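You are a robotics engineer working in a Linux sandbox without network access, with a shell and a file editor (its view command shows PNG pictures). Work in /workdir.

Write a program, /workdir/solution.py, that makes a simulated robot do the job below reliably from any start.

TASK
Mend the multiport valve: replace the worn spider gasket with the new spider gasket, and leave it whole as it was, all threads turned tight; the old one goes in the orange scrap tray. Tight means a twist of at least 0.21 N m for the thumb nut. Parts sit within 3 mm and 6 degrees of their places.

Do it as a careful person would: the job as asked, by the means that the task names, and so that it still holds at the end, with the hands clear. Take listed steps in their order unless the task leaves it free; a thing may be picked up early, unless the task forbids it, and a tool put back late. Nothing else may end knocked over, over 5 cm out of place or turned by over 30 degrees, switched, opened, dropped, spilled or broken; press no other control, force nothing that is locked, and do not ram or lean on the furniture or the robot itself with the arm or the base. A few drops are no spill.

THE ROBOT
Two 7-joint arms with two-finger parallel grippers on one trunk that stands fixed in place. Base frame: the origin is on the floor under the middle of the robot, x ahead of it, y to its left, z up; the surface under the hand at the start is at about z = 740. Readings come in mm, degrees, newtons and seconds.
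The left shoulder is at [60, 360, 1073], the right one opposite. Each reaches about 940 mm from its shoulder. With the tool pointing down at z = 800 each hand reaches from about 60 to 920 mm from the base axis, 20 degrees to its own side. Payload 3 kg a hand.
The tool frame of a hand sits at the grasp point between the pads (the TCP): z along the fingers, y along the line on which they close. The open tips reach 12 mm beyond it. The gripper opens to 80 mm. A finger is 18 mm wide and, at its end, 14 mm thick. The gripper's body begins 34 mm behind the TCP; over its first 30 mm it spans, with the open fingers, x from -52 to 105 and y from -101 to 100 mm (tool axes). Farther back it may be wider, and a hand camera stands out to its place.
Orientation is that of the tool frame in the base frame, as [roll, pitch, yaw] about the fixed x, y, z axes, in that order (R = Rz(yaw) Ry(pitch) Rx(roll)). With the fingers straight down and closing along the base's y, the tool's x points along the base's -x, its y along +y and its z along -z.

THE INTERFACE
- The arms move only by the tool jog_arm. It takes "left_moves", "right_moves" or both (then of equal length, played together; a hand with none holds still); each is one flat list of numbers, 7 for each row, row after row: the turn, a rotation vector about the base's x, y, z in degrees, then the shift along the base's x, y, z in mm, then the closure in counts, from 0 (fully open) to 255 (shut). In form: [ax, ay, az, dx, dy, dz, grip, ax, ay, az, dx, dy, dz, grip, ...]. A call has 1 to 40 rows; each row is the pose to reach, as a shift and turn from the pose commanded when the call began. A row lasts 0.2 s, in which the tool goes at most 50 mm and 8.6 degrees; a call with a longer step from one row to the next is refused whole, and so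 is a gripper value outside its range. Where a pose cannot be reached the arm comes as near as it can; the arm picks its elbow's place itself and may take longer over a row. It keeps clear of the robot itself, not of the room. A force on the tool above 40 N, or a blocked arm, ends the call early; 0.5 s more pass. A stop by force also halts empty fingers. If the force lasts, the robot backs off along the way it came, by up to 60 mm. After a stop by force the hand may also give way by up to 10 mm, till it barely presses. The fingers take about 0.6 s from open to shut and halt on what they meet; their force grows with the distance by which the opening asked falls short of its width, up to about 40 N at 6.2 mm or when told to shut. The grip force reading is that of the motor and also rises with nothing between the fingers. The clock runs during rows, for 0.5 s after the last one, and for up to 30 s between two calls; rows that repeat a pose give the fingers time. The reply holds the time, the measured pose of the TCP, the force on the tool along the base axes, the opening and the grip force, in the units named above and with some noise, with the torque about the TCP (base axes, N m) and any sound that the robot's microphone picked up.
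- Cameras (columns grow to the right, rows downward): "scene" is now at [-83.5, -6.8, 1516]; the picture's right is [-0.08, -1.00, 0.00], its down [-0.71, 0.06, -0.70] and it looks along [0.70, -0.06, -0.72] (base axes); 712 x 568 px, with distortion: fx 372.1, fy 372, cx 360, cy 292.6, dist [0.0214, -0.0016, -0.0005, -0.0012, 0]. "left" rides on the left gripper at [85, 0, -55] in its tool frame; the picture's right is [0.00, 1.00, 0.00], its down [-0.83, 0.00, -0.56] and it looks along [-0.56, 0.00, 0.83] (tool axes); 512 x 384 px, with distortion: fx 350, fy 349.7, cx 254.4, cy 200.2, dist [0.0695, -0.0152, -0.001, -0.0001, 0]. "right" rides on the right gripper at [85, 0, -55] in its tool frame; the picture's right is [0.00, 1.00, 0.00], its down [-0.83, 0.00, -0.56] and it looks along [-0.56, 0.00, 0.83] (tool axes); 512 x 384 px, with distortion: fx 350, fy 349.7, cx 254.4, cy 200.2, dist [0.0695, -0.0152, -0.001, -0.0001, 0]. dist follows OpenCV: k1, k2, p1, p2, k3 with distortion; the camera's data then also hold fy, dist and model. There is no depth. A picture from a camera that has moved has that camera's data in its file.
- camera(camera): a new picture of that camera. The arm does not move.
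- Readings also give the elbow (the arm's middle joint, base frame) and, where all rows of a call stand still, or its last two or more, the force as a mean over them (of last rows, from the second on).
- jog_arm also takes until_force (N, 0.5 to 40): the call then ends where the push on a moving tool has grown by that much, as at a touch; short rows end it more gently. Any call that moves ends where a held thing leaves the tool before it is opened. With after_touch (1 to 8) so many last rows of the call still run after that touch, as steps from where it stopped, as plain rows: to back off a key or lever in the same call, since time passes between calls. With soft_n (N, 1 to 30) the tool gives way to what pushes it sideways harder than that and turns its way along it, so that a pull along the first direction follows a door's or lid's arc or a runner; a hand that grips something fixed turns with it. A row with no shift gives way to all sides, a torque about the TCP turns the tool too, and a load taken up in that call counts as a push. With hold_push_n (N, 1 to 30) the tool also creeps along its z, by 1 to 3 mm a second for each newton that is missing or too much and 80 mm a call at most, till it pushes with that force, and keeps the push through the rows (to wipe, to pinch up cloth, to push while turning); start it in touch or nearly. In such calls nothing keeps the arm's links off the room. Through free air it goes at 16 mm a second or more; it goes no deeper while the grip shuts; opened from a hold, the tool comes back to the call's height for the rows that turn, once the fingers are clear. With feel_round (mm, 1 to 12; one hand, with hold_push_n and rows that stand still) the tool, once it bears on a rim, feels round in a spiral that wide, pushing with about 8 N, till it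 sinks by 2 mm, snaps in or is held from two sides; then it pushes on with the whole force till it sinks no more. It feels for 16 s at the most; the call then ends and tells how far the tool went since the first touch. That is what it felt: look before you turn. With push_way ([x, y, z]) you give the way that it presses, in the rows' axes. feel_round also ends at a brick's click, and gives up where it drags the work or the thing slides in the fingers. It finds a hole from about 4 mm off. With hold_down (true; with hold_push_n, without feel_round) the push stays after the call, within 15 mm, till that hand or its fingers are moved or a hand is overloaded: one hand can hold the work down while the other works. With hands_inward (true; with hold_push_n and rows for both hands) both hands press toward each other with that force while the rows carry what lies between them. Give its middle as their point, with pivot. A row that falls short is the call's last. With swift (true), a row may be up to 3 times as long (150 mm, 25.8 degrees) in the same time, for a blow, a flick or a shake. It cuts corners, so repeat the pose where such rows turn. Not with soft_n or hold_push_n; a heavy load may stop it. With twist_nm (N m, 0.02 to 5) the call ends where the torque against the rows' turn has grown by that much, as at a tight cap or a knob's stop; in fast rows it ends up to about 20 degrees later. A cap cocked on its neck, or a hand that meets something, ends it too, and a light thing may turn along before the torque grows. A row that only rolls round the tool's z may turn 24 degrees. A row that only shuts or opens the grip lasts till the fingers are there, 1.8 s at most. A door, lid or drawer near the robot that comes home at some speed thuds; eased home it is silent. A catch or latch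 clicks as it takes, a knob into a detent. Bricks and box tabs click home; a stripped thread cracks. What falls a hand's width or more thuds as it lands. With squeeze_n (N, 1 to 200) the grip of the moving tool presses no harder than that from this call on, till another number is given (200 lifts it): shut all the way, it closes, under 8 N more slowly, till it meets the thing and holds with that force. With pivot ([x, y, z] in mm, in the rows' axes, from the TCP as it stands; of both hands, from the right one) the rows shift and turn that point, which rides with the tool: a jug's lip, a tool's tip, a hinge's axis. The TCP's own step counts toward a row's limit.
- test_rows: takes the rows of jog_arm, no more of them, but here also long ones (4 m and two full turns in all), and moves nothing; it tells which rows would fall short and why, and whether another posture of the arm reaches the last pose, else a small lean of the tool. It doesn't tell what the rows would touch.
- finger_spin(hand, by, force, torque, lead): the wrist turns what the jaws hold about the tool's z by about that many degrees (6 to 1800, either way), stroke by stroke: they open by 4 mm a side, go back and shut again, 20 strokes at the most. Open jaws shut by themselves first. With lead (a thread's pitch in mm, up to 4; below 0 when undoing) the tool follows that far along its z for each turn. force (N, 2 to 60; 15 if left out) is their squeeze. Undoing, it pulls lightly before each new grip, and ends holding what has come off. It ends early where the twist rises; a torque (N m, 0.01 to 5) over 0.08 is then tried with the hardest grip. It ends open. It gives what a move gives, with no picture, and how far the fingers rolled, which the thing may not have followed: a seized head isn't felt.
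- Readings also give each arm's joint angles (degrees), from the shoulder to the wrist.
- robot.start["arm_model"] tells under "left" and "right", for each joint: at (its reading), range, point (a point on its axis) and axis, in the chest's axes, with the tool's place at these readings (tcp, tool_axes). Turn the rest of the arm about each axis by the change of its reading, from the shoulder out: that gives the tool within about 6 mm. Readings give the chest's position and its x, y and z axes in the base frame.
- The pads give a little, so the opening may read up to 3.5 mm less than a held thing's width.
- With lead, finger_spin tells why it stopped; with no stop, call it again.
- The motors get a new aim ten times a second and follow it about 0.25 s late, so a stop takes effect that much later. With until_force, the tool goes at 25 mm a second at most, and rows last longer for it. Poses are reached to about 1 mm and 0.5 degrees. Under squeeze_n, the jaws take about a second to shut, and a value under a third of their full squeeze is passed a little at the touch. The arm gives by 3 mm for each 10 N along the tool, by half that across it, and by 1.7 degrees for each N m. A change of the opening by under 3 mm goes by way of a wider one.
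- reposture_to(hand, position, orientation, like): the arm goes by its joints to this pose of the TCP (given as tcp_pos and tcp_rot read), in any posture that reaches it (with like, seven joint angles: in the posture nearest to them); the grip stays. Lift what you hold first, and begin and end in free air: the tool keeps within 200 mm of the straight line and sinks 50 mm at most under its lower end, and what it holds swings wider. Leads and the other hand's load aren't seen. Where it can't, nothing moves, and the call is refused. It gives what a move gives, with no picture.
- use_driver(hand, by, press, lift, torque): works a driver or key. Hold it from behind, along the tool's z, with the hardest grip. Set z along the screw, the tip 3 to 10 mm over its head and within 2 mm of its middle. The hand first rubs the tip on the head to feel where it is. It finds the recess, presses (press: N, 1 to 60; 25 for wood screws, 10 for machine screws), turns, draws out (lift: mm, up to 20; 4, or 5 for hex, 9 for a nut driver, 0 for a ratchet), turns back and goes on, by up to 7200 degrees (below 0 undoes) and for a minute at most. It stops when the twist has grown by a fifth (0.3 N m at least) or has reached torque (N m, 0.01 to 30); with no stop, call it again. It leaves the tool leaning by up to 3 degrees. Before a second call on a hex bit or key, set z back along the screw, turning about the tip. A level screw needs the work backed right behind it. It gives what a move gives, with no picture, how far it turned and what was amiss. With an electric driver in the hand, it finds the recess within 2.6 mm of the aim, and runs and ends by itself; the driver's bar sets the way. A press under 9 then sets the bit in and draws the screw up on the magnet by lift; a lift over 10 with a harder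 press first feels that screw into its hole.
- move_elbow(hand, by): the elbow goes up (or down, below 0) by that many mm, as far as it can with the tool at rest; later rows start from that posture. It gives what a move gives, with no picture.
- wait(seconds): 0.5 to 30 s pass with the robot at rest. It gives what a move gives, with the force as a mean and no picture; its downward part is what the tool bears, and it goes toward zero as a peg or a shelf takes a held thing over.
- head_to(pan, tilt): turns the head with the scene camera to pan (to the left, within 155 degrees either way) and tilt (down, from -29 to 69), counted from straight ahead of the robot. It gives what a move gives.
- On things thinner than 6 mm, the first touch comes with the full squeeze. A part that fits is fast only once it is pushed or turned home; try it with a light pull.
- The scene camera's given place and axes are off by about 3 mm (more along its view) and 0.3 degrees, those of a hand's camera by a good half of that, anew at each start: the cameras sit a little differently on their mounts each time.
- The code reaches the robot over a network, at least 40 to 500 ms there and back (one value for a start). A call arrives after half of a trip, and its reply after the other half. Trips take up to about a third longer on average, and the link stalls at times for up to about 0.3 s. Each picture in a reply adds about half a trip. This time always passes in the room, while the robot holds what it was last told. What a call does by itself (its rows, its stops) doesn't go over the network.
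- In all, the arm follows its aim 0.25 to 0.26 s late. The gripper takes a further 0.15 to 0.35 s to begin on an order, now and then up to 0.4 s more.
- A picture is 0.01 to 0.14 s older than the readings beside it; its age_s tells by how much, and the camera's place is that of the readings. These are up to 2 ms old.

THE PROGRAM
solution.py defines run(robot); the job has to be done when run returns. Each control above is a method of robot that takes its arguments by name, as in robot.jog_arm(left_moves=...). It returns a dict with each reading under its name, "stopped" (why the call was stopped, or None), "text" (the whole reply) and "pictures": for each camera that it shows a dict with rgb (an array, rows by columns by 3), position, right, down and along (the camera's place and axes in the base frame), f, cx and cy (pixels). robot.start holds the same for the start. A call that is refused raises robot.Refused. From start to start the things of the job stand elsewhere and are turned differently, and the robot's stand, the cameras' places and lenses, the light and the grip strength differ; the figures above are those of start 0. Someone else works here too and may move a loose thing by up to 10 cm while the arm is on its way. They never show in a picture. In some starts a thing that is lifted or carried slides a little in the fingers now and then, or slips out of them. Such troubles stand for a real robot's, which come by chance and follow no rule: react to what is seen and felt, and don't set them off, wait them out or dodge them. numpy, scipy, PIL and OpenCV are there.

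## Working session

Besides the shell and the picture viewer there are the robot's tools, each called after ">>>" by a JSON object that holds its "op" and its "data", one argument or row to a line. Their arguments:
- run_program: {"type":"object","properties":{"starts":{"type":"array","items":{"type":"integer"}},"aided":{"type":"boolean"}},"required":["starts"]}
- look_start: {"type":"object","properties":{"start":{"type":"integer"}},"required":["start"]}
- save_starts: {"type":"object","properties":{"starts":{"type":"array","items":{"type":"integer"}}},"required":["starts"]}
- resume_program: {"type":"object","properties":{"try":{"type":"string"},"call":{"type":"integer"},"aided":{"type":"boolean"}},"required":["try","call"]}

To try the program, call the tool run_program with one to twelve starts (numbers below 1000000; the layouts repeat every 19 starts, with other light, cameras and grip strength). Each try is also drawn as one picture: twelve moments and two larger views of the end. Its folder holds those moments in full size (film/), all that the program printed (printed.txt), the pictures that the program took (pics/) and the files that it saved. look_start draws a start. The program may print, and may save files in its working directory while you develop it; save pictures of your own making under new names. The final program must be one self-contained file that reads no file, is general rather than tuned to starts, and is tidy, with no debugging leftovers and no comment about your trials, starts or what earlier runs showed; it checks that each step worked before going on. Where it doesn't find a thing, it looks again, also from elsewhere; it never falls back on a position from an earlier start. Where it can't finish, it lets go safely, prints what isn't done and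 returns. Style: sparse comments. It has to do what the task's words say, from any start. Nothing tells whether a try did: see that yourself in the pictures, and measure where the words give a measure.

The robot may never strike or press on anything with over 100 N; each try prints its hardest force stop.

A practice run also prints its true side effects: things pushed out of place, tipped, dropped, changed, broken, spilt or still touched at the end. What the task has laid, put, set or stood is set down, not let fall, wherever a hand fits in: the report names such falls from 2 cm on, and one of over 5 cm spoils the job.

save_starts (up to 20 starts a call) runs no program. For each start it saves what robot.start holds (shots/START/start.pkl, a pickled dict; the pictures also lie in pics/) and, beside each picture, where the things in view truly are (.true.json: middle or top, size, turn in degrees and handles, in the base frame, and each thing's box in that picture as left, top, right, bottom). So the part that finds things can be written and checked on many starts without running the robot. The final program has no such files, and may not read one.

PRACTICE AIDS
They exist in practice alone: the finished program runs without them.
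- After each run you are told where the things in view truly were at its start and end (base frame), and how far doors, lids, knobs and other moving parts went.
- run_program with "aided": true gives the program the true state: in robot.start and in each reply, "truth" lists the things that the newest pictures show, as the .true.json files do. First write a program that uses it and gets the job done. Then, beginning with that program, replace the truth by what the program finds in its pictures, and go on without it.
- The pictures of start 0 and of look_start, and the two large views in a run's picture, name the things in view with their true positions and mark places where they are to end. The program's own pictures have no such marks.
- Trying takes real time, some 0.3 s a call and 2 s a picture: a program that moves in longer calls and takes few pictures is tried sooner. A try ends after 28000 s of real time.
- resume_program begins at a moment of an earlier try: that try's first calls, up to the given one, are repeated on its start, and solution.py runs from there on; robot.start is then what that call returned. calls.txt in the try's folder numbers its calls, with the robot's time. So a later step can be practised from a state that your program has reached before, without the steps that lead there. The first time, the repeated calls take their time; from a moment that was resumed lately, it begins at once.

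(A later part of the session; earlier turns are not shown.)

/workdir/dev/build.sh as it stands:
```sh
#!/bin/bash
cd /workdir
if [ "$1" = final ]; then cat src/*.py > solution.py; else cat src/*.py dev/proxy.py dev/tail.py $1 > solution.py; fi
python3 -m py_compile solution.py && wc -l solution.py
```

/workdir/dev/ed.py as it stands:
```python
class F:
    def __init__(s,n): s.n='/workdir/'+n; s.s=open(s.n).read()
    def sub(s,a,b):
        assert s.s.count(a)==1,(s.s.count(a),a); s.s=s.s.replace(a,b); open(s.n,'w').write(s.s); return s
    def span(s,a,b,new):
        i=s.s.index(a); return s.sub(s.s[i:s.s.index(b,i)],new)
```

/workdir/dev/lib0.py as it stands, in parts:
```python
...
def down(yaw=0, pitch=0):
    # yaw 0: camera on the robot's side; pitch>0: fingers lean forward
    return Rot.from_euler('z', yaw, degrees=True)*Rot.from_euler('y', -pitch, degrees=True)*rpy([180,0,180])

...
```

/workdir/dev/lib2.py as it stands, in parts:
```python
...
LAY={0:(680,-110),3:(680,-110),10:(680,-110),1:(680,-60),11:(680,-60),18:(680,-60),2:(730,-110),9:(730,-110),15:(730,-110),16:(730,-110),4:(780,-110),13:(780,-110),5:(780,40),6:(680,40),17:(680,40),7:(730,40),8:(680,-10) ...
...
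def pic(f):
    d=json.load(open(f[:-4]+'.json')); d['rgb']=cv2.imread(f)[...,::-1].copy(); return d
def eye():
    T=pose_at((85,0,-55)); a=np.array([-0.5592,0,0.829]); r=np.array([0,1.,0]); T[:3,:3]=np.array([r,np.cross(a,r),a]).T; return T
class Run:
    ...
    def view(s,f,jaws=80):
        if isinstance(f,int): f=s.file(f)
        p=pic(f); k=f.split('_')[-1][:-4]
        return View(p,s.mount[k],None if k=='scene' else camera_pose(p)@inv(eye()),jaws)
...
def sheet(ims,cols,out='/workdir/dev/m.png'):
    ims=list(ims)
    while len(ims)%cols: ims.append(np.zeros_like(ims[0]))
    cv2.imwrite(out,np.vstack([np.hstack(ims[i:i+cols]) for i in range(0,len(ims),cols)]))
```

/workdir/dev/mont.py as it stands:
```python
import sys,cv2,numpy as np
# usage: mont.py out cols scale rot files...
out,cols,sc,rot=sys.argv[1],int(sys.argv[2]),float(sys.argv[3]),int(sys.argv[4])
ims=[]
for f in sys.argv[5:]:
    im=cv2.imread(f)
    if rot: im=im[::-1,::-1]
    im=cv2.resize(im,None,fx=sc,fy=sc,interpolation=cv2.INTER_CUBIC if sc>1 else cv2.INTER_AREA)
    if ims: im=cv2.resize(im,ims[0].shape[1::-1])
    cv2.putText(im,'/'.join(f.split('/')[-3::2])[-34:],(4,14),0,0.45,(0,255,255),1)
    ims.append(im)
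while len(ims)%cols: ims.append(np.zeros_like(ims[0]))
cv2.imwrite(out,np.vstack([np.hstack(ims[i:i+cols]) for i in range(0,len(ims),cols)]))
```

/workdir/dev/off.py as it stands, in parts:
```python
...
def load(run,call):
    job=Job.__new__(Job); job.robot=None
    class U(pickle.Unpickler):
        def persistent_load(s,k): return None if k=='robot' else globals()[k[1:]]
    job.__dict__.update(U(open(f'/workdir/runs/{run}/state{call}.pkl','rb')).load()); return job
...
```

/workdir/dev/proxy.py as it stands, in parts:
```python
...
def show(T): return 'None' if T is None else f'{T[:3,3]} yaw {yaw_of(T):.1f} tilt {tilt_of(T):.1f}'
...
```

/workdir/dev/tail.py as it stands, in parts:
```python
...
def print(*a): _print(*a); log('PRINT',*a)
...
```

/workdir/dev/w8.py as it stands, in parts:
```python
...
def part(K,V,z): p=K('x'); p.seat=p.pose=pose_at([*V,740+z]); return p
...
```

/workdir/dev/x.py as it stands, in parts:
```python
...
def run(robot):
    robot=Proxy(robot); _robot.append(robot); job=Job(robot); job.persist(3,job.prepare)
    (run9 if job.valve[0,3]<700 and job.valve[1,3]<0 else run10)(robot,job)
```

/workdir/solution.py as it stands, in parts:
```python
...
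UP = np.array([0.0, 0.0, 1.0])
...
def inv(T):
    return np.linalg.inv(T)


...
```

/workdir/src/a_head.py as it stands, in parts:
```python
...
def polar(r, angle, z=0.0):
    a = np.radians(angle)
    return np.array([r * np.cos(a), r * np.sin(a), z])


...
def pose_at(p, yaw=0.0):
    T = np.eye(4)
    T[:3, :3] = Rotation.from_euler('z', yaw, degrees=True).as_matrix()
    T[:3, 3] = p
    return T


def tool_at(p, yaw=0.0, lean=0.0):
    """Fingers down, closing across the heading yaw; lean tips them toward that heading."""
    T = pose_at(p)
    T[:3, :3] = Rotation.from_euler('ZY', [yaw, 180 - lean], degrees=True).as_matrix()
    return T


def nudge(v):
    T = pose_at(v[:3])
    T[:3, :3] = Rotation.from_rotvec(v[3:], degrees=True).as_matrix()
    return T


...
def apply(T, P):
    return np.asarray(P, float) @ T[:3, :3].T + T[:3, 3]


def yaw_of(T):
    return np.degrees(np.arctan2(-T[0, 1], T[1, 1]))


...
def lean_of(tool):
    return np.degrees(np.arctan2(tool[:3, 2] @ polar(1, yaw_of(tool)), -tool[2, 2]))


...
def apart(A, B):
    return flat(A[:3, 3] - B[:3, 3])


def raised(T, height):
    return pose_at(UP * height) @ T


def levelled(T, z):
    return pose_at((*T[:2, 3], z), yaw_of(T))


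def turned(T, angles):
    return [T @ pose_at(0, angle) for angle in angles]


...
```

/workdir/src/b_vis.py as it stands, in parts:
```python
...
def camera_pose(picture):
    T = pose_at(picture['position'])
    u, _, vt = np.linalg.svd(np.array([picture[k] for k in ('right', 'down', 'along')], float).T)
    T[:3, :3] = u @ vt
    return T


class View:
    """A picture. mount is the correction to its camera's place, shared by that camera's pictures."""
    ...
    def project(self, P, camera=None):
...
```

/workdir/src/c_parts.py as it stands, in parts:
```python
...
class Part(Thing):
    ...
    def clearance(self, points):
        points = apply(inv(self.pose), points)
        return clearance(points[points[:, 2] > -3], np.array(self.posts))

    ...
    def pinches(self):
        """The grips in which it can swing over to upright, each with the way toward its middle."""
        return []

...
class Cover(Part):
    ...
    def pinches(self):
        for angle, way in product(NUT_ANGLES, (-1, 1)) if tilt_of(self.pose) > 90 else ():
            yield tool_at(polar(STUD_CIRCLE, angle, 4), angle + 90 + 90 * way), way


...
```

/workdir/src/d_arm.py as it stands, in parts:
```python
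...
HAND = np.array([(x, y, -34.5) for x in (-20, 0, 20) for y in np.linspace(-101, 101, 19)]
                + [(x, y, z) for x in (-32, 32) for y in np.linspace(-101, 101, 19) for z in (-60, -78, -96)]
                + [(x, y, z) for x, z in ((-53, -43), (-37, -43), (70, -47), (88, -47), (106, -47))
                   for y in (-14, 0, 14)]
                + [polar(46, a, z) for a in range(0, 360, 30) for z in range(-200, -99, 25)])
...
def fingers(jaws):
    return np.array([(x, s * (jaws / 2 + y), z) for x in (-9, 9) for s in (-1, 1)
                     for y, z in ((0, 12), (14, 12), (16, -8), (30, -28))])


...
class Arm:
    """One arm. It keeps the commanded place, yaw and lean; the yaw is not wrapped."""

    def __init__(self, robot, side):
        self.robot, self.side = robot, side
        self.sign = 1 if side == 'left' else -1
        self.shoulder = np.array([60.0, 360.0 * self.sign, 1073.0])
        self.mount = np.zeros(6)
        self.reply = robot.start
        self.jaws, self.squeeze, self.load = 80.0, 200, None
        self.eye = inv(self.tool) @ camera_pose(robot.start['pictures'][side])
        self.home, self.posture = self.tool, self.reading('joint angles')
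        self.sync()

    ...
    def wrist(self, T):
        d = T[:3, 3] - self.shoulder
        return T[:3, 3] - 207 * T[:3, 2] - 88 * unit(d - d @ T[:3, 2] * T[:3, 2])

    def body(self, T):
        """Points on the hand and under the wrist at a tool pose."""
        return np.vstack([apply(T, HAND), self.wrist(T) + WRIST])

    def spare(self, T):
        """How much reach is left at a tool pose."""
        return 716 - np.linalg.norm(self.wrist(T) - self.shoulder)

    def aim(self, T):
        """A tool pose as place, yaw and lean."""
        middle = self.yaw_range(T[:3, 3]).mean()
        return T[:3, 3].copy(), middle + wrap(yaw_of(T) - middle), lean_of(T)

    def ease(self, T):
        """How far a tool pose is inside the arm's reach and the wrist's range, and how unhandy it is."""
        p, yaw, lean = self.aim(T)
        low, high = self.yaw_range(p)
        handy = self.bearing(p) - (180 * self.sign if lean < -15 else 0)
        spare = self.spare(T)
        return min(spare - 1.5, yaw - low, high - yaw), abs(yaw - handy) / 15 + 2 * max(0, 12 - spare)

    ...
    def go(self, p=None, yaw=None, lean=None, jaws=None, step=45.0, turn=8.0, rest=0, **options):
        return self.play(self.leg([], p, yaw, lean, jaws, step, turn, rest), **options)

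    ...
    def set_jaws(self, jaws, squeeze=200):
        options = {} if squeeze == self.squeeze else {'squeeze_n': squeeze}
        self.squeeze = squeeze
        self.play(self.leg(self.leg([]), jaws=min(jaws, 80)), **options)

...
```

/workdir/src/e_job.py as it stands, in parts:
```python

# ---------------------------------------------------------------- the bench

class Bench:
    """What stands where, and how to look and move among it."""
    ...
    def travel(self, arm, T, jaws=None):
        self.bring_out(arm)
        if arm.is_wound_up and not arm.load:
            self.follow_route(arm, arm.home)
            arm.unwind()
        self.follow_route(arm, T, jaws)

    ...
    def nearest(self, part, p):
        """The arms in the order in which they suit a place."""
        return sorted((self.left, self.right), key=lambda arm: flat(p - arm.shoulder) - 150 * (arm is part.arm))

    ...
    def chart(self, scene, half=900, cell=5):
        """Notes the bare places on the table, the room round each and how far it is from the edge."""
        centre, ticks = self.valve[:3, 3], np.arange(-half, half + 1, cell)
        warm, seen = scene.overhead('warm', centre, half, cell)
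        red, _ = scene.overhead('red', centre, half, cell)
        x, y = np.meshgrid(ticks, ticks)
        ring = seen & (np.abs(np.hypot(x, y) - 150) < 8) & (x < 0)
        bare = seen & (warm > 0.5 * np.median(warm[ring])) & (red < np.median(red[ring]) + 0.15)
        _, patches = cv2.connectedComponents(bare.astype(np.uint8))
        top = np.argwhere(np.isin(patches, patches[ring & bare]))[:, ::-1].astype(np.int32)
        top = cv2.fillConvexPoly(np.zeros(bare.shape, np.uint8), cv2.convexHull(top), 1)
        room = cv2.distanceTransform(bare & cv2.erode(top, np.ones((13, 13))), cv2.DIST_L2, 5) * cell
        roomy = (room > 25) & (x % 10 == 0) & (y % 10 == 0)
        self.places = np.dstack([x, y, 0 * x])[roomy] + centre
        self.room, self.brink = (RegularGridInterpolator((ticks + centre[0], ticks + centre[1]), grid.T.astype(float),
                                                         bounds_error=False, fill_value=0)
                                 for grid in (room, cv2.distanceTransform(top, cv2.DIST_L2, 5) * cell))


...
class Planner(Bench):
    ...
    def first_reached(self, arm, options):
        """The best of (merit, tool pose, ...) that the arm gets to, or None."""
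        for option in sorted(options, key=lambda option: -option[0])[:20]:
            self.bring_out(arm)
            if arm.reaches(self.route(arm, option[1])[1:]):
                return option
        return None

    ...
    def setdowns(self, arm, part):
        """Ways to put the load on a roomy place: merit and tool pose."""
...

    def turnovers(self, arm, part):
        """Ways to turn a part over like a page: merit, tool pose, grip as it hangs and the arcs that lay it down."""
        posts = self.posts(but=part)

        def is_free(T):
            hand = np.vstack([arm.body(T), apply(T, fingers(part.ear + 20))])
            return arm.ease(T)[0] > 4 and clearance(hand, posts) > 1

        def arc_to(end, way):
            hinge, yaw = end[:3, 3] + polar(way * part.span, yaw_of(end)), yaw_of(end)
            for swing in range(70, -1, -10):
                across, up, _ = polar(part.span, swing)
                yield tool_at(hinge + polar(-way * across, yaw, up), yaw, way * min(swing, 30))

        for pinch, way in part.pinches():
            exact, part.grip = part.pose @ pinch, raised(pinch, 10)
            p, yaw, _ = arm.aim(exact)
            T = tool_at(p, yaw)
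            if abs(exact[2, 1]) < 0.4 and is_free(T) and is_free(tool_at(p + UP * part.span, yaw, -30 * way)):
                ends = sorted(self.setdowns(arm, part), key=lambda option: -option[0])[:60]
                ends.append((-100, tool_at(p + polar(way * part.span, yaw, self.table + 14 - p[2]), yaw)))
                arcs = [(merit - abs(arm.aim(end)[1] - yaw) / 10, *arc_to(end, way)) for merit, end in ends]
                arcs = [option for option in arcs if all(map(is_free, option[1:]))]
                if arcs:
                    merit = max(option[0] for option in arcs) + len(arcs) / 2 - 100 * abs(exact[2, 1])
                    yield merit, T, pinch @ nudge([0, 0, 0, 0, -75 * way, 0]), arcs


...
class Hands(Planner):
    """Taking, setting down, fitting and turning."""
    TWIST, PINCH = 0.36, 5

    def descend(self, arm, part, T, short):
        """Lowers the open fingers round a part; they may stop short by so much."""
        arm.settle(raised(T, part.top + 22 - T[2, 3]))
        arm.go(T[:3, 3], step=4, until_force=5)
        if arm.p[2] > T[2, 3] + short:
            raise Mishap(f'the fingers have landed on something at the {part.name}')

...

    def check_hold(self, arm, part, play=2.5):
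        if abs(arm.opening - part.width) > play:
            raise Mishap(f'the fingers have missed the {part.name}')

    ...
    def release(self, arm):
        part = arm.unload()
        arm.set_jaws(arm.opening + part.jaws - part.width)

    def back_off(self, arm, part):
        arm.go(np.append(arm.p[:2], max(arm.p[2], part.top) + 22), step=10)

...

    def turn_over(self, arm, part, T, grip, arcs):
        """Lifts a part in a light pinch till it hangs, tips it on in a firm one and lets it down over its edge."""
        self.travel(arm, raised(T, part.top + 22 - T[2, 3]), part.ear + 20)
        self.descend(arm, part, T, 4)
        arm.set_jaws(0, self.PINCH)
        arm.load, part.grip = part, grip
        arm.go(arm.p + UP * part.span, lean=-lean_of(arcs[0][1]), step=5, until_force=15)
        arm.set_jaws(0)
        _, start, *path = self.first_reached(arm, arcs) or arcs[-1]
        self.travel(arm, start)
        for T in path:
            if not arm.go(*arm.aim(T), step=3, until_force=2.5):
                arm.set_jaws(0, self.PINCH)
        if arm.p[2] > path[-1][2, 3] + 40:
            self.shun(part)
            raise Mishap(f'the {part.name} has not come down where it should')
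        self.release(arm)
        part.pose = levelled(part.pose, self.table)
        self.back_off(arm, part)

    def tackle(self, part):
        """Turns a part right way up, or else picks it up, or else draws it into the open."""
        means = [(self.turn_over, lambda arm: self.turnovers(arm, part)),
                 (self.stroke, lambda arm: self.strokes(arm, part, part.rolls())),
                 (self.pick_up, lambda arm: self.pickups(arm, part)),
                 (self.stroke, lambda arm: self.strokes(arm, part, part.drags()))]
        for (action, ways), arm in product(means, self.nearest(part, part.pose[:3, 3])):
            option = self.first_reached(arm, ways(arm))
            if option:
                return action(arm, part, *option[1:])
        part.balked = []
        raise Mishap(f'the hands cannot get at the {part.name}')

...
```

View /workdir/runs/046_start709/film.png

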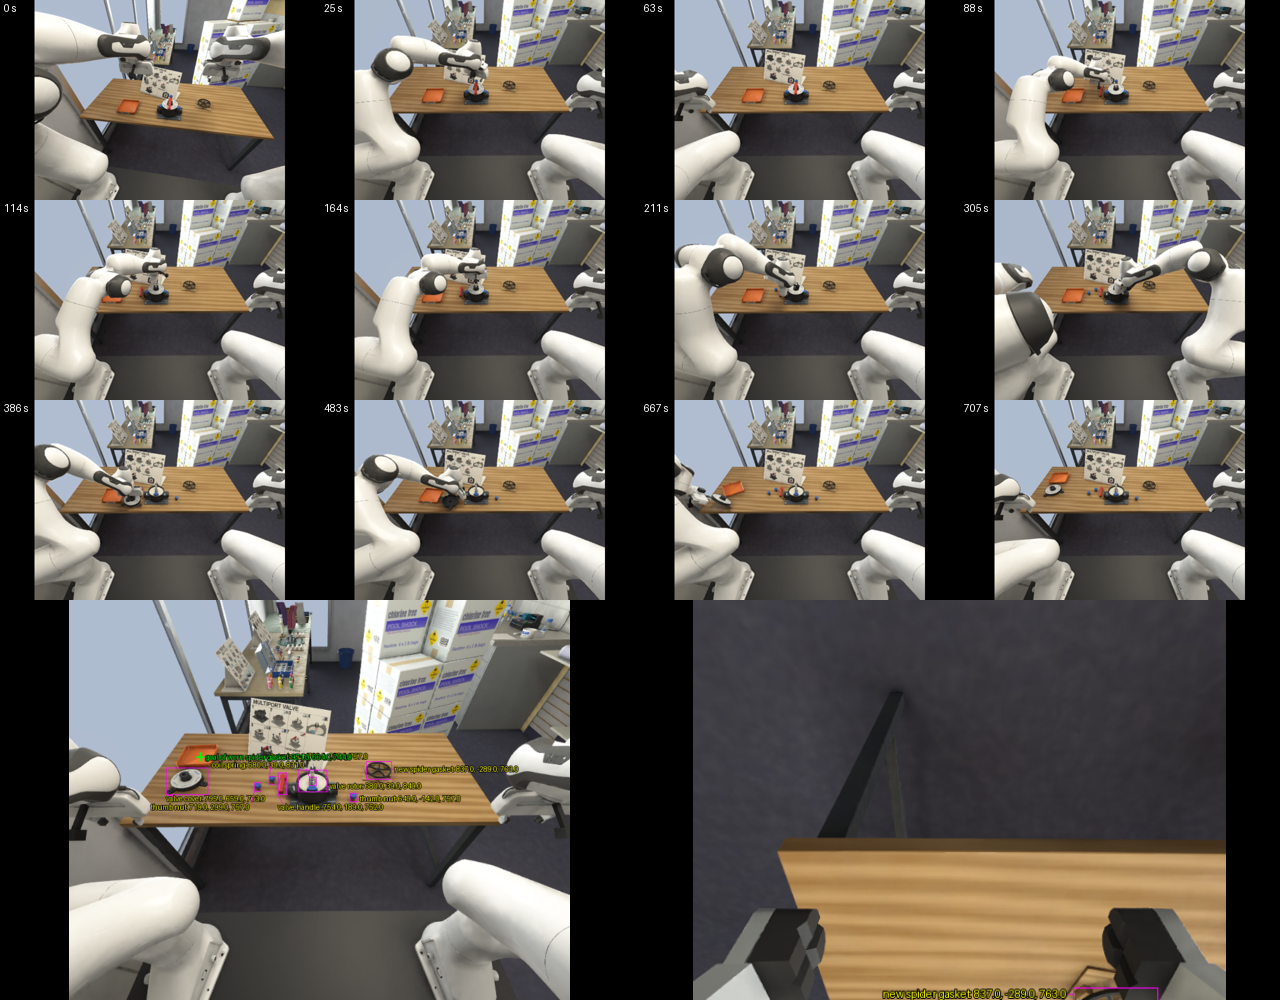

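```bash
cd /workdir; cat > dev/w56.py <<'E'
exec(open('/workdir/dev/off.py').read())
for d in sorted(glob.glob('runs/041_*')+glob.glob('runs/046_*')):
    run=d.split('/')[1]; st=sorted(int(f.split('state')[1][:-4]) for f in glob.glob(f'runs/{run}/state*'))
    job=load(run,st[-1]); V=job.valve[:3,3]; ys=np.arange(-1000,1000,5.)
    b=job.brink(np.c_[np.full(len(ys),V[0]),ys]); print(run,V,ys[b>0].min(),ys[b>0].max(),job.places[:,1].min(),job.places[:,1].max(), [int(t.pose[1,3]) for t in job.things if not t.fitted])
T=tool_at((701.6,705.8,888),-60,30); B=job.left.body(T); print(B[B[:,1].argmax()])
E
python3 dev/w56.py; grep -l "leant" runs/*/log.txt | tr '\n' ' '; grep -h -B1 "leant" runs/0[234]*/log.txt | grep "^#" | sed 's/.* p\[/[/;s/ F\[.*//' | awk '{print}' | sort | uniq | head -40
```

```text
041_start703 [ 679.7 -111.   740.4] -915.0 785.0 -851.0207473728527 648.9792526271473 [-370, -300, 68, -296, -700, -195, 285, -496]
041_start704 [681.1 -60.  740.4] -860.0 755.0 -799.9989856964941 690.0010143035059 [-579, -255, 120, -240, -670, -224, 340, -443]
041_start705 [ 731.2 -110.2  740.2] -900.0 785.0 -850.1719373945668 659.8280626054332 [-349, -321, 69, -293, -238, 287, -532]
041_start707 [ 779.9 -111.   740.3] -920.0 785.0 -861.0317743573123 658.9682256426877 [-281, 290, -385]
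041_start708 [780.   39.3 740.2] -770.0 935.0 -710.6689834954028 809.3310165045972 [720, 280, 208, -133, 126, 438, -276]
041_start709 [679.6  39.5 740.4] -765.0 835.0 -700.5026230369933 779.4973769630067 [152, 271, 298, -142, 251, 156, 438, -289]
041_start710 [729.8  39.1 740.3] -770.0 830.0 -710.9233467813423 769.0766532186577 [699, 218, -130, -150, 162, 435, -322]
041_start711 [680.6 -10.1 740.3] -810.0 785.0 -750.1176546885132 729.8823453114868 [-710, -190, 170, -440, -530, -140, 387, -301]
046_start704 [681.  -60.  740.4] -865.0 750.0 -800.0047055791396 689.9952944208604 [-123, 340, -443]
046_start705 [ 731.1 -110.3  740.5] -900.0 785.0 -850.2526527145438 659.7473472854562 [-349, -320, 69, -291, 287, -532]
046_start706 [ 680.5 -109.8  740.3] -920.0 790.0 -859.8097962407896 650.1902037592104 [-225, 287, -485]
046_start707 [ 780.  -110.9  740.3] -915.0 785.0 -850.8863294203929 659.1136705796071 [-281, -731, 128, -530, 290, -385]
046_start708 [780.   39.2 740.3] -770.0 935.0 -710.7935352931203 809.2064647068797 [720, -109, 208, -420, 440, -276]
046_start709 [679.6  39.5 740.2] -765.0 835.0 -700.4519222315437 779.5480777684563 [189, 239, 298, -140, 432, -289]
[ 595.2  843.5 1031.7]
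runs/043_start705/log.txt runs/043_start710/log.txt runs/046_start709/log.txt [700.7 708.8 888.0] r[179.9 28.8 120.0]
[701.4 706.2 889.0] r[-179.8 29.5 119.9]
[701.6 705.8 887.9] r[-180.0 29.8 120.0]
[701.6 705.8 887.9] r[179.7 29.8 119.3]
[701.7 705.8 888.0] r[-180.0 29.8 119.9]
[701.9 704.8 888.6] r[-179.7 29.9 120.0]
[702.0 706.1 887.6] r[179.9 29.8 119.9]
[702.2 704.9 888.5] r[-179.8 29.9 119.9]
[702.3 704.9 888.5] r[-179.7 29.9 120.0]
[763.4 271.8 816.5] r[-179.6 -44.2 105.2]
[763.9 270.3 768.3] r[178.6 -44.0 106.4]
[763.9 271.9 768.9] r[-179.8 -44.1 105.4]
[886.9 183.8 830.0] r[-179.9 -37.4 27.3]
[887.7 181.9 809.1] r[179.6 -38.9 31.3]
[887.7 183.2 802.1] r[179.8 -37.8 27.1]
[887.8 182.3 838.1] r[179.9 -38.8 31.4]
[888.0 186.7 800.8] r[-179.8 -37.5 27.4]
[888.7 184.2 809.0] r[179.9 -38.9 31.4]
[901.1 182.0 833.4] r[-179.9 -42.5 24.0]
[901.7 183.0 803.4] r[180.0 -38.4 23.1]
[901.8 183.3 803.8] r[-179.9 -42.5 23.9]
[902.0 183.6 803.9] r[-179.9 -42.5 24.0]
[904.5 199.4 810.5] r[179.9 29.8 -164.6]
[904.5 199.8 781.6] r[-179.0 29.9 -164.0]
[904.9 200.1 782.4] r[179.9 29.9 -164.4]
[929.5 -244.3 761.1] r[-180.0 -49.1 5.3]
```

```bash
cd /workdir; cat > dev/w57.py <<'E'
exec(open('/workdir/dev/lib2.py').read())
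import re
job=load('046_start709',sorted(int(f.split('state')[1][:-4]) for f in glob.glob('runs/046_start709/state*'))[0]); arm=job.left
for f in sorted(glob.glob('runs/0[234]*/log.txt')):
    n=int(f.split('start')[1].split('/')[0]); run=int(f[5:8])
    if run<27 or LAY[n%19][1]<0: continue
    s=open(f).read(); best=(-1e9,)
    for m in re.finditer(r'jog left_mo\S* p\[([^]]*)\] r\[([^]]*)\]',s):
        T=pose_at([float(x) for x in m[1].split()]); T[:3,:3]=Rotation.from_euler('xyz',[float(x) for x in m[2].split()],degrees=True).as_matrix()
        if T[1,3]>560: best=max(best,(round(arm.body(T)[:,1].max()),m[1],round(yaw_of(T)),round(lean_of(T))))
    print(f[5:17],n%19,best,re.findall(r'vacancy (\w+)[^\[]*\[ *(\d+)\S* +([5-9]\d\d)\.',s))
for d in sorted(glob.glob('runs/044_*')+glob.glob('runs/03[23]_*')):
    n=int(d.split('start')[1])
    if LAY[n%19][1]<0: continue
    Ts=[camera_pose(json.load(open(f)))@inv(eye()) for f in glob.glob(d+'/pics/*left.json')]
    if Ts:
        T=max(Ts,key=lambda T:arm.body(T)[:,1].max()); print(d,n%19,round(arm.body(T)[:,1].max()),show(T))
E
python3 dev/w57.py; python3 dev/mont.py dev/m.png 2 1.0 0 runs/044_start765/pics/005_scene.png runs/044_start767/pics/005_scene.png
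```

```text
027_start121 7 (758, '741.4 651.6 845.9', -89, 0) [('handle', '620', '639'), ('rotor', '740', '649')]
027_start131 17 (773, '720.5 667.6 785.0', 24, 0) [('rotor', '680', '649'), ('rotor', '680', '649')]
028_start309 5 (812, '757.6 710.5 784.6', 0, 0) [('handle', '759', '709'), ('rotor', '739', '609')]
028_start310 6 (783, '747.8 681.1 811.8', 1, 0) [('cover', '750', '679'), ('cover', '750', '679'), ('rotor', '610', '609'), ('rotor', '610', '609')]
028_start311 7 (757, '730.0 650.5 804.6', 15, 0) []
029_start404 5 (811, '746.6 710.1 784.6', 0, 0) [('handle', '750', '709'), ('rotor', '740', '609')]
029_start405 6 (782, '759.6 680.7 781.5', 0, 0) [('cover', '759', '680'), ('rotor', '609', '630')]
029_start406 7 (813, '694.8 711.1 785.9', 0, 0) [('handle', '699', '709'), ('rotor', '789', '629')]
029_start416 17 (771, '739.7 669.8 826.2', 0, 0) [('cover', '740', '669')]
030_start499 5 (823, '749.2 719.2 754.3', 4, 0) [('handle', '750', '719'), ('handle', '750', '719'), ('thumb', '660', '539'), ('rotor', '740', '619')]
030_start501 7 (813, '698.8 711.3 778.1', 0, 0) [('handle', '699', '709'), ('rotor', '789', '639'), ('rotor', '789', '639')]
032_start613 5 (812, '754.4 710.3 786.0', 0, 0) [('handle', '759', '709'), ('rotor', '749', '609')]
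032_start614 6 (781, '740.9 679.2 782.6', 0, 0) [('cover', '739', '679'), ('rotor', '599', '609')]
032_start615 7 (812, '695.5 710.2 753.7', 0, 0) [('handle', '699', '709'), ('rotor', '779', '629')]
035_start709 6 (-1000000000.0,) []
036_start709 6 (-1000000000.0,) []
037_start708 5 (-1000000000.0,) []
037_start709 6 (-1000000000.0,) []
040_start708 5 (821, '748.4 719.7 785.9', 0, 0) [('handle', '749', '719'), ('rotor', '709', '619')]
040_start709 6 (746, '679.4 639.8 834.1', -90, 0) [('rotor', '679', '639')]
041_start708 5 (824, '749.2 722.4 779.9', 0, 0) [('handle', '750', '719')]
041_start709 6 (784, '709.6 679.8 809.9', -30, 0) []
041_start710 7 (801, '718.4 699.5 754.4', -1, 0) [('handle', '719', '699')]
042_start708 5 (-1000000000.0,) []
042_start709 6 (836, '749.6 729.7 833.5', -90, 0) [('cover', '639', '629'), ('rotor', '749', '729')]
042_start710 7 (812, '691.9 710.6 785.7', -1, -2) [('handle', '699', '709')]
043_start708 5 (777, '764.9 671.7 787.9', 15, 0) []
043_start709 6 (769, '693.4 667.7 870.3', -116, 0) [('rotor', '679', '639')]
043_start710 7 (813, '691.7 710.8 786.0', -1, -2) [('handle', '699', '709')]
046_start708 5 (822, '748.7 720.9 754.4', -1, 0) [('handle', '750', '719')]
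046_start709 6 (843, '702.3 704.9 888.5', -60, 30) []
runs/032_start613 5 812 [754.1 710.2 787. ] yaw 0.4 tilt 179.5 axis [0.01, -0.01, -1.0]
runs/032_start614 6 781 [739.6 680.1 810.4] yaw -0.1 tilt 180.0 axis [-0.0, 0.0, -1.0]
runs/032_start615 7 810 [696.3 708.1 786.6] yaw 0.6 tilt 179.6 axis [0.01, -0.0, -1.0]
runs/033_start708 5 819 [753.9 718.5 779.5] yaw 0.1 tilt 180.0 axis [0.0, 0.0, -1.0]
runs/033_start709 6 745 [679.5 638.9 834.5] yaw -90.0 tilt 180.0 axis [-0.0, -0.0, -1.0]
runs/033_start710 7 809 [692.5 707.7 787.1] yaw 0.1 tilt 180.0 axis [0.01, -0.0, -1.0]
runs/044_start765 5 812 [709.5 718.7 788.1] yaw 45.9 tilt 179.5 axis [0.01, -0.0, -1.0]
runs/044_start766 6 839 [744.8 733.2 846.7] yaw -89.6 tilt 180.0 axis [-0.01, -0.0, -1.0]
runs/044_start767 7 812 [698.8 710.1 780.6] yaw 0.2 tilt 180.0 axis [0.0, -0.0, -1.0]
```

View /workdir/dev/m.png

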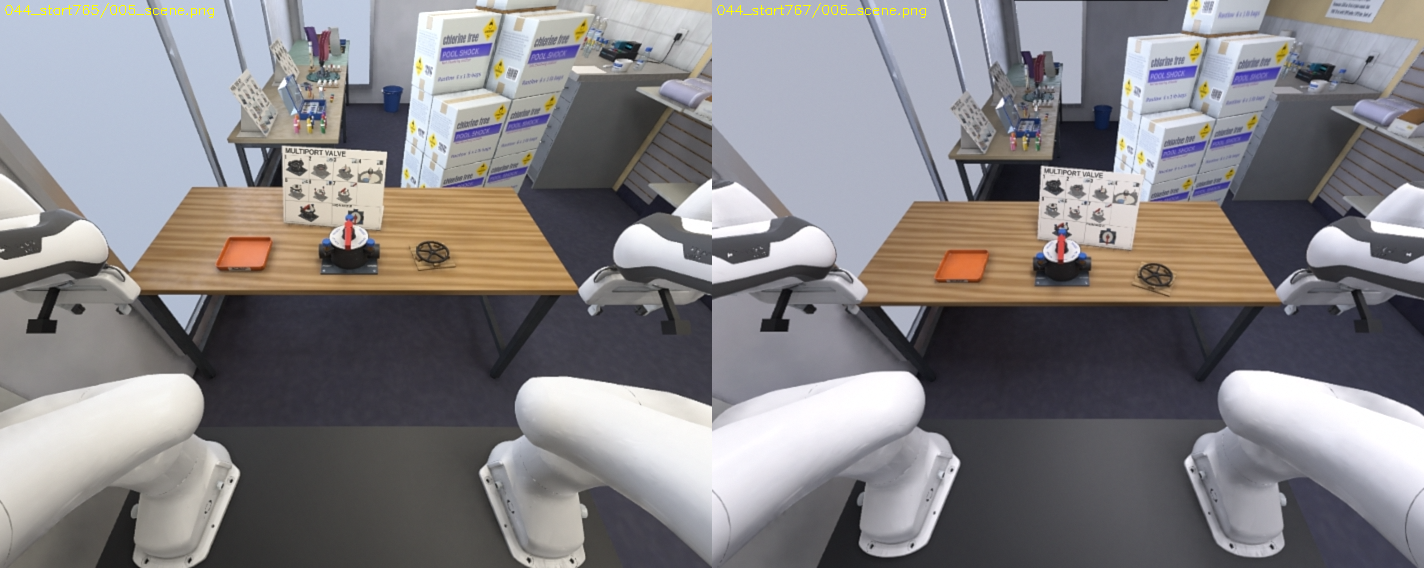

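```bash
cd /workdir; cat > dev/w58.py <<'E'
exec(open('/workdir/dev/lib2.py').read())
ims=[]
for n in (765,767,766,760):
    r=Run(f'044_start{n}'); v=r.view(5)
    xs,ys=np.arange(1500,400,-3.),np.arange(1200,500,-2.); Y,X=np.meshgrid(ys,xs)
    uv=v.project(np.c_[X.ravel(),Y.ravel(),0*X.ravel()]).reshape(X.shape+(2,)).astype(np.float32)
    im=cv2.remap(v.rgb,uv[...,0],uv[...,1],cv2.INTER_LINEAR); im=(255*(im/255)**.6).astype(np.uint8)[...,::-1].copy()
    for y in range(600,1200,100):
        c=int((1200-y)/2); cv2.line(im,(c,0),(c,366),(0,255,0),1); cv2.putText(im,str(y),(c,12),0,.35,(0,0,255))
    ims.append(im)
sheet(ims,4)
E
python3 dev/w58.py && echo ok
```

```text
ok
```

View /workdir/dev/m.png

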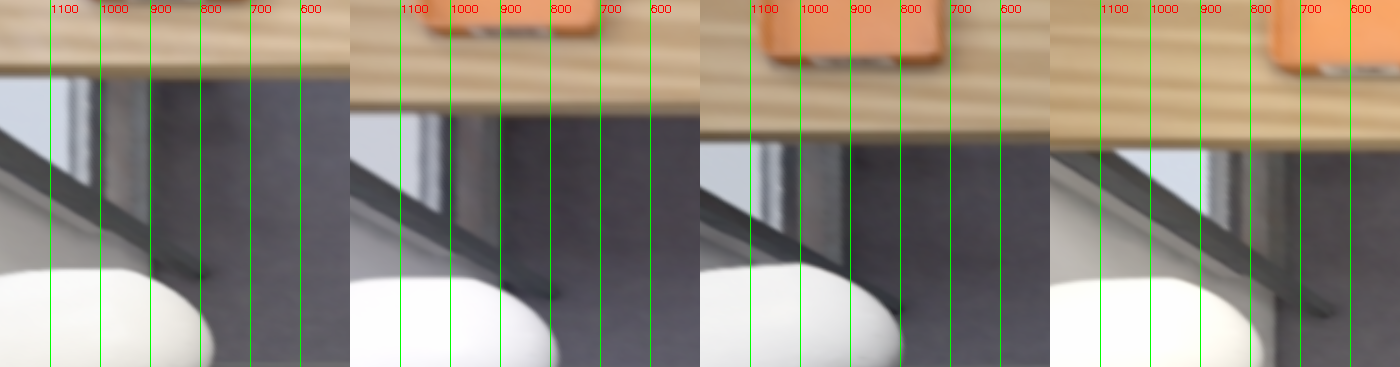

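```bash
cd /workdir; cp -r src old/src_046; python3 - <<'E'
exec(open('dev/ed.py').read())
f=F('src/d_arm.py')
f.sub('''    """One arm. It keeps the commanded place, yaw and lean; the yaw is not wrapped."""
''','''    """One arm. It keeps the commanded place, yaw and lean; the yaw is not wrapped.

    bound is how far it may go to its side: beyond the table's end there may be a wall.
    """
''')
f.sub("        self.mount = np.zeros(6)\n","        self.mount, self.bound = np.zeros(6), np.inf\n")
f.sub("""        return 716 - np.linalg.norm(self.wrist(T) - self.shoulder)
""","""        aside = max((apply(T, HAND)[:, 1] * self.sign).max(), apply(T, -207 * UP)[1] * self.sign + 105)
        return min(716 - np.linalg.norm(self.wrist(T) - self.shoulder), self.bound - aside)
""")
f=F('src/e_job.py')
f.sub("""        top = np.argwhere(np.isin(patches, patches[ring & bare]))[:, ::-1].astype(np.int32)
""","""        wood = np.isin(patches, patches[ring & bare])
        for arm in (self.left, self.right):
            end = np.median((arm.sign * y * wood).max(0)[wood.any(0)])
            wood &= arm.sign * y <= end
            arm.bound = arm.sign * centre[1] + end + 30
        top = np.argwhere(wood)[:, ::-1].astype(np.int32)
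""")
f.sub("""                ends.append((-100, tool_at(p + polar(way * part.span, yaw, self.table + 14 - p[2]), yaw)))
                arcs = [(merit - abs(arm.aim(end)[1] - yaw) / 10, *arc_to(end, way)) for merit, end in ends]
""","""                ends.append((-100, tool_at(p + polar(-way * part.span, yaw, self.table + 14 - p[2]), yaw)))
                arcs = [(merit - abs(arm.aim(end)[1] - yaw) / 10, *arc_to(end, way)) for merit, end in ends
                        if self.brink((end @ inv(pinch))[:2, 3])[0] > part.radius]
""")
f.span("    def turn_over(","    def tackle(",'''    def let_down(self, arm, path):
        """Follows an arc, with a light pinch from the first touch on; tells whether it got to the end."""
        self.travel(arm, raised(path[0], 45))
        for T in path:
            if not arm.go(*arm.aim(T), step=3, until_force=3):
                if arm.squeeze == self.PINCH:
                    break
                arm.set_jaws(0, self.PINCH)
        return arm.p[2] < path[-1][2, 3] + 35

    def turn_over(self, arm, part, T, grip, arcs):
        """Lifts a part in a light pinch till it hangs, tips it on in a firm one and lets it down over its edge."""
        self.travel(arm, raised(T, part.top + 22 - T[2, 3]), part.ear + 20)
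        self.descend(arm, part, T, 4)
        arm.set_jaws(0)
        self.check_hold(arm, part, 4, part.ear)
        arm.load, part.grip = part, grip
        for _ in range(3):
            arm.set_jaws(0, self.PINCH)
            arm.go(np.append(arm.p[:2], T[2, 3] + part.span), lean=-lean_of(arcs[0][1]), step=5, until_force=15)
            arm.set_jaws(0)
            _, *path = self.first_reached(arm, arcs) or arcs[-1]
            if self.let_down(arm, path):
                break
            arcs = [option for option in arcs if apart(option[1], path[0]) > 60] or arcs
        self.release(arm)
        part.pose = levelled(part.pose, self.table)
        self.back_off(arm, part)

''')
f.sub("""    def check_hold(self, arm, part, play=2.5):
        if abs(arm.opening - part.width) > play:""","""    def check_hold(self, arm, part, play=2.5, width=None):
        if abs(arm.opening - (width or part.width)) > play:""")
f.sub("TWIST, PINCH = 0.36, 5","TWIST, PINCH = 0.36, 3.5")
f.sub("arcs = [option for option in arcs if all(map(is_free, option[1:]))]","arcs = [option for option in arcs if all(map(is_free, option[1:]))]")
f.sub("""            for swing in range(70, -1, -10):
                across, up, _ = polar(part.span, swing)
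                yield tool_at(hinge + polar(-way * across, yaw, up), yaw, way * min(swing, 30))
""","""            points = [polar(part.span, swing, min(swing, 30)) for swing in range(70, -1, -10)]
            path = [tool_at(hinge + polar(-way * across, yaw, up), yaw, way * lean) for across, up, lean in points]
            return [raised(path[0], 45)] + path
""")
f.sub("""        self.travel(arm, raised(path[0], 45))
        for T in path:
""","""        self.travel(arm, path[0])
        for T in path[1:]:
""")
E
cat > dev/w59.py <<'E'
exec(open('/workdir/dev/lib2.py').read())
job=load('046_start709',sorted(int(f.split('state')[1][:-4]) for f in glob.glob('runs/046_start709/state*'))[0]); out=[]
for f in sorted(glob.glob('runs/*/pics/00[3-9]_scene.png')):
    n=int(f.split('start')[1].split('/')[0]); V=LAY[n%19]; job.valve=pose_at((*V,740)); job.chart(View(pic(f),np.zeros(6)))
    out.append(f'{n%19}:{job.left.bound-V[1]:.0f}/{job.right.bound+V[1]:.0f}')
print(len(out),*out)
for run,p,yaw in (('046_start707',(732,-645.6,788),110.6),('046_start708',(722,272,788),-110),('046_start709',(608,264,788),-109.5),('046_start709',(601,644,788),-97)):
    st=sorted(int(f.split('state')[1][:-4]) for f in glob.glob(f'runs/{run}/state*'))
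    job=load(run,st[-1]); c=job.cover; c.fitted=False; job.chart(View(pic(glob.glob(f'runs/{run}/pics/00[3-9]_scene.png')[0]),job.scene_mount))
    c.pose=tool_at(p,yaw)
    for arm in job.nearest(c,c.pose[:3,3]):
        arm.p=np.array(p)+UP*150.
        t=time.time(); o=sorted(job.turnovers(arm,c),key=lambda o:-o[0]); print(run,arm.side,len(o),round(time.time()-t,1))
        for m,T,g,arcs in o[:1]:
            path=max(arcs,key=lambda o:o[0])[1:]; print('   ',len(arcs),round(m),*[np.hstack(arm.aim(x)) for x in (T,path[0],path[-1])])
        if o: break
E
python3 dev/w59.py
```

```text
86 0:825/825 2:820/825 4:820/835 5:815/810 6:825/830 7:820/830 8:815/820 12:820/845 13:830/830 14:835/820 15:835/835 18:815/845 0:810/830 1:825/830 2:820/830 3:805/850 4:820/830 5:830/830 6:825/820 7:820/830 8:830/815 9:820/830 10:825/825 11:820/835 8:830/815 6:825/820 8:830/815 3:805/850 6:825/820 8:830/815 0:810/830 4:820/830 5:830/830 6:825/820 8:830/815 8:825/825 8:830/815 8:825/825 0:810/830 4:820/830 5:830/830 6:825/820 0:810/830 1:825/830 2:820/830 4:820/830 5:830/830 6:825/820 7:820/830 8:830/815 0:810/830 1:825/830 2:820/825 5:830/830 6:825/820 7:820/830 12:830/830 13:830/830 0:810/830 1:825/830 2:820/830 5:830/830 6:825/820 7:820/830 8:830/815 12:830/830 0:820/825 1:820/830 2:810/820 3:820/820 4:825/830 5:820/830 6:835/825 7:820/835 8:815/830 9:840/810 10:820/845 11:830/820 0:810/830 1:825/830 1:825/830 2:820/830 3:805/850 4:820/830 5:830/830 6:825/820
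046_start707 right 0 0.7
046_start707 left 0 0.0
046_start708 left 4 2.9
    6 -41 [ 633.1  248.2  784.  -165.     0. ] [817.4 631.6 953.4  15.   30. ] [713.2 603.7 754.3  15.    0. ]
046_start709 left 5 9.8
    53 37 [638.7 350.7 784.   70.5   0. ] [713.  682.4 953.3  75.   30. ] [685.1 578.1 754.2  75.    0. ]
046_start709 left 3 4.4
    33 7 [669.4 582.4 784.  -42.    0. ] [613.4 228.8 953.3 -45.   30. ] [537.1 305.1 754.2 -45.    0. ]
```

```bash
cd /workdir; python3 - <<'E'
exec(open('dev/ed.py').read())
f=F('src/e_job.py')
f.span("    def turnovers(","\n\n# ------",'''    def arcs(self, arm, part, way, yaw):
        """Ways to let a hanging part down over its edge, at a roomy place or where it lies: merit and tool poses."""
        ends, others = sorted(self.setdowns(arm, part), key=lambda option: -option[0])[:60], self.posts(but=part)[1:]
        for pose in turned(levelled(part.pose, self.table), range(0, 360, 15)):
            ends.append((min(clearance(apply(pose, part.hull), others), 20) - 100, pose @ part.grip))
        points = [polar(part.span, swing, min(swing, 30)) for swing in range(70, -1, -10)]
        for merit, end in ends:
            p, heading, _ = arm.aim(end)
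            hinge = p + polar(way * part.span, heading)
            path = [tool_at(hinge + polar(-way * x, heading, z), heading, way * lean) for x, z, lean in points]
            if self.brink(hinge[:2])[0] > 20:
                yield merit - abs(heading - yaw) / 10, raised(path[0], 45), *path

    def turnovers(self, arm, part):
        """Ways to turn a part over like a page: merit, tool pose, grip as it hangs and the arcs that lay it down."""
        posts = self.posts(but=part)

        def is_free(T):
            hand = np.vstack([arm.body(T), apply(T, fingers(part.ear + 20))])
            return arm.ease(T)[0] > 4 and clearance(hand, posts) > 1

        for pinch, way in part.pinches():
            exact, part.grip = part.pose @ pinch, raised(pinch, 10)
            p, yaw, _ = arm.aim(exact)
            T = tool_at(p, yaw)
            if abs(exact[2, 1]) < 0.4 and is_free(T) and is_free(tool_at(p + UP * part.span, yaw, -30 * way)):
                arcs = [option for option in self.arcs(arm, part, way, yaw) if all(map(is_free, option[1:]))]
                if arcs:
                    merit = max(option[0] for option in arcs) + len(arcs) / 2 - 100 * abs(exact[2, 1])
                    yield merit, T, pinch @ nudge([0, 0, 0, 0, -75 * way, 0]), arcs
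''')
E
sed -i 's/^for f in sorted(glob.glob(.runs.\*.pics.*$/for f in []:/' dev/w59.py; python3 dev/w59.py; sed -i "s/(run9 if job.valve\[0,3\]<700 and job.valve\[1,3\]<0 else run10)/run10/" dev/x.py; dev/build.sh dev/x.py
```

```text
0
046_start707 right 2 1.2
    10 -102 [ 642.9 -622.7  784.   165.6    0. ] [ 741.  -632.5  953.4   55.6   30. ] [ 680.  -721.5  754.3   55.6    0. ]
046_start708 left 4 3.7
    12 -38 [ 633.1  248.2  784.  -165.     0. ] [817.4 631.6 953.4  15.   30. ] [713.2 603.7 754.3  15.    0. ]
046_start709 left 5 12.1
    61 41 [638.7 350.7 784.   70.5   0. ] [713.  682.4 953.3  75.   30. ] [685.1 578.1 754.2  75.    0. ]
046_start709 left 3 5.6
    44 13 [669.4 582.4 784.  -42.    0. ] [613.4 228.8 953.3 -45.   30. ] [537.1 305.1 754.2 -45.    0. ]
1921 solution.py
```

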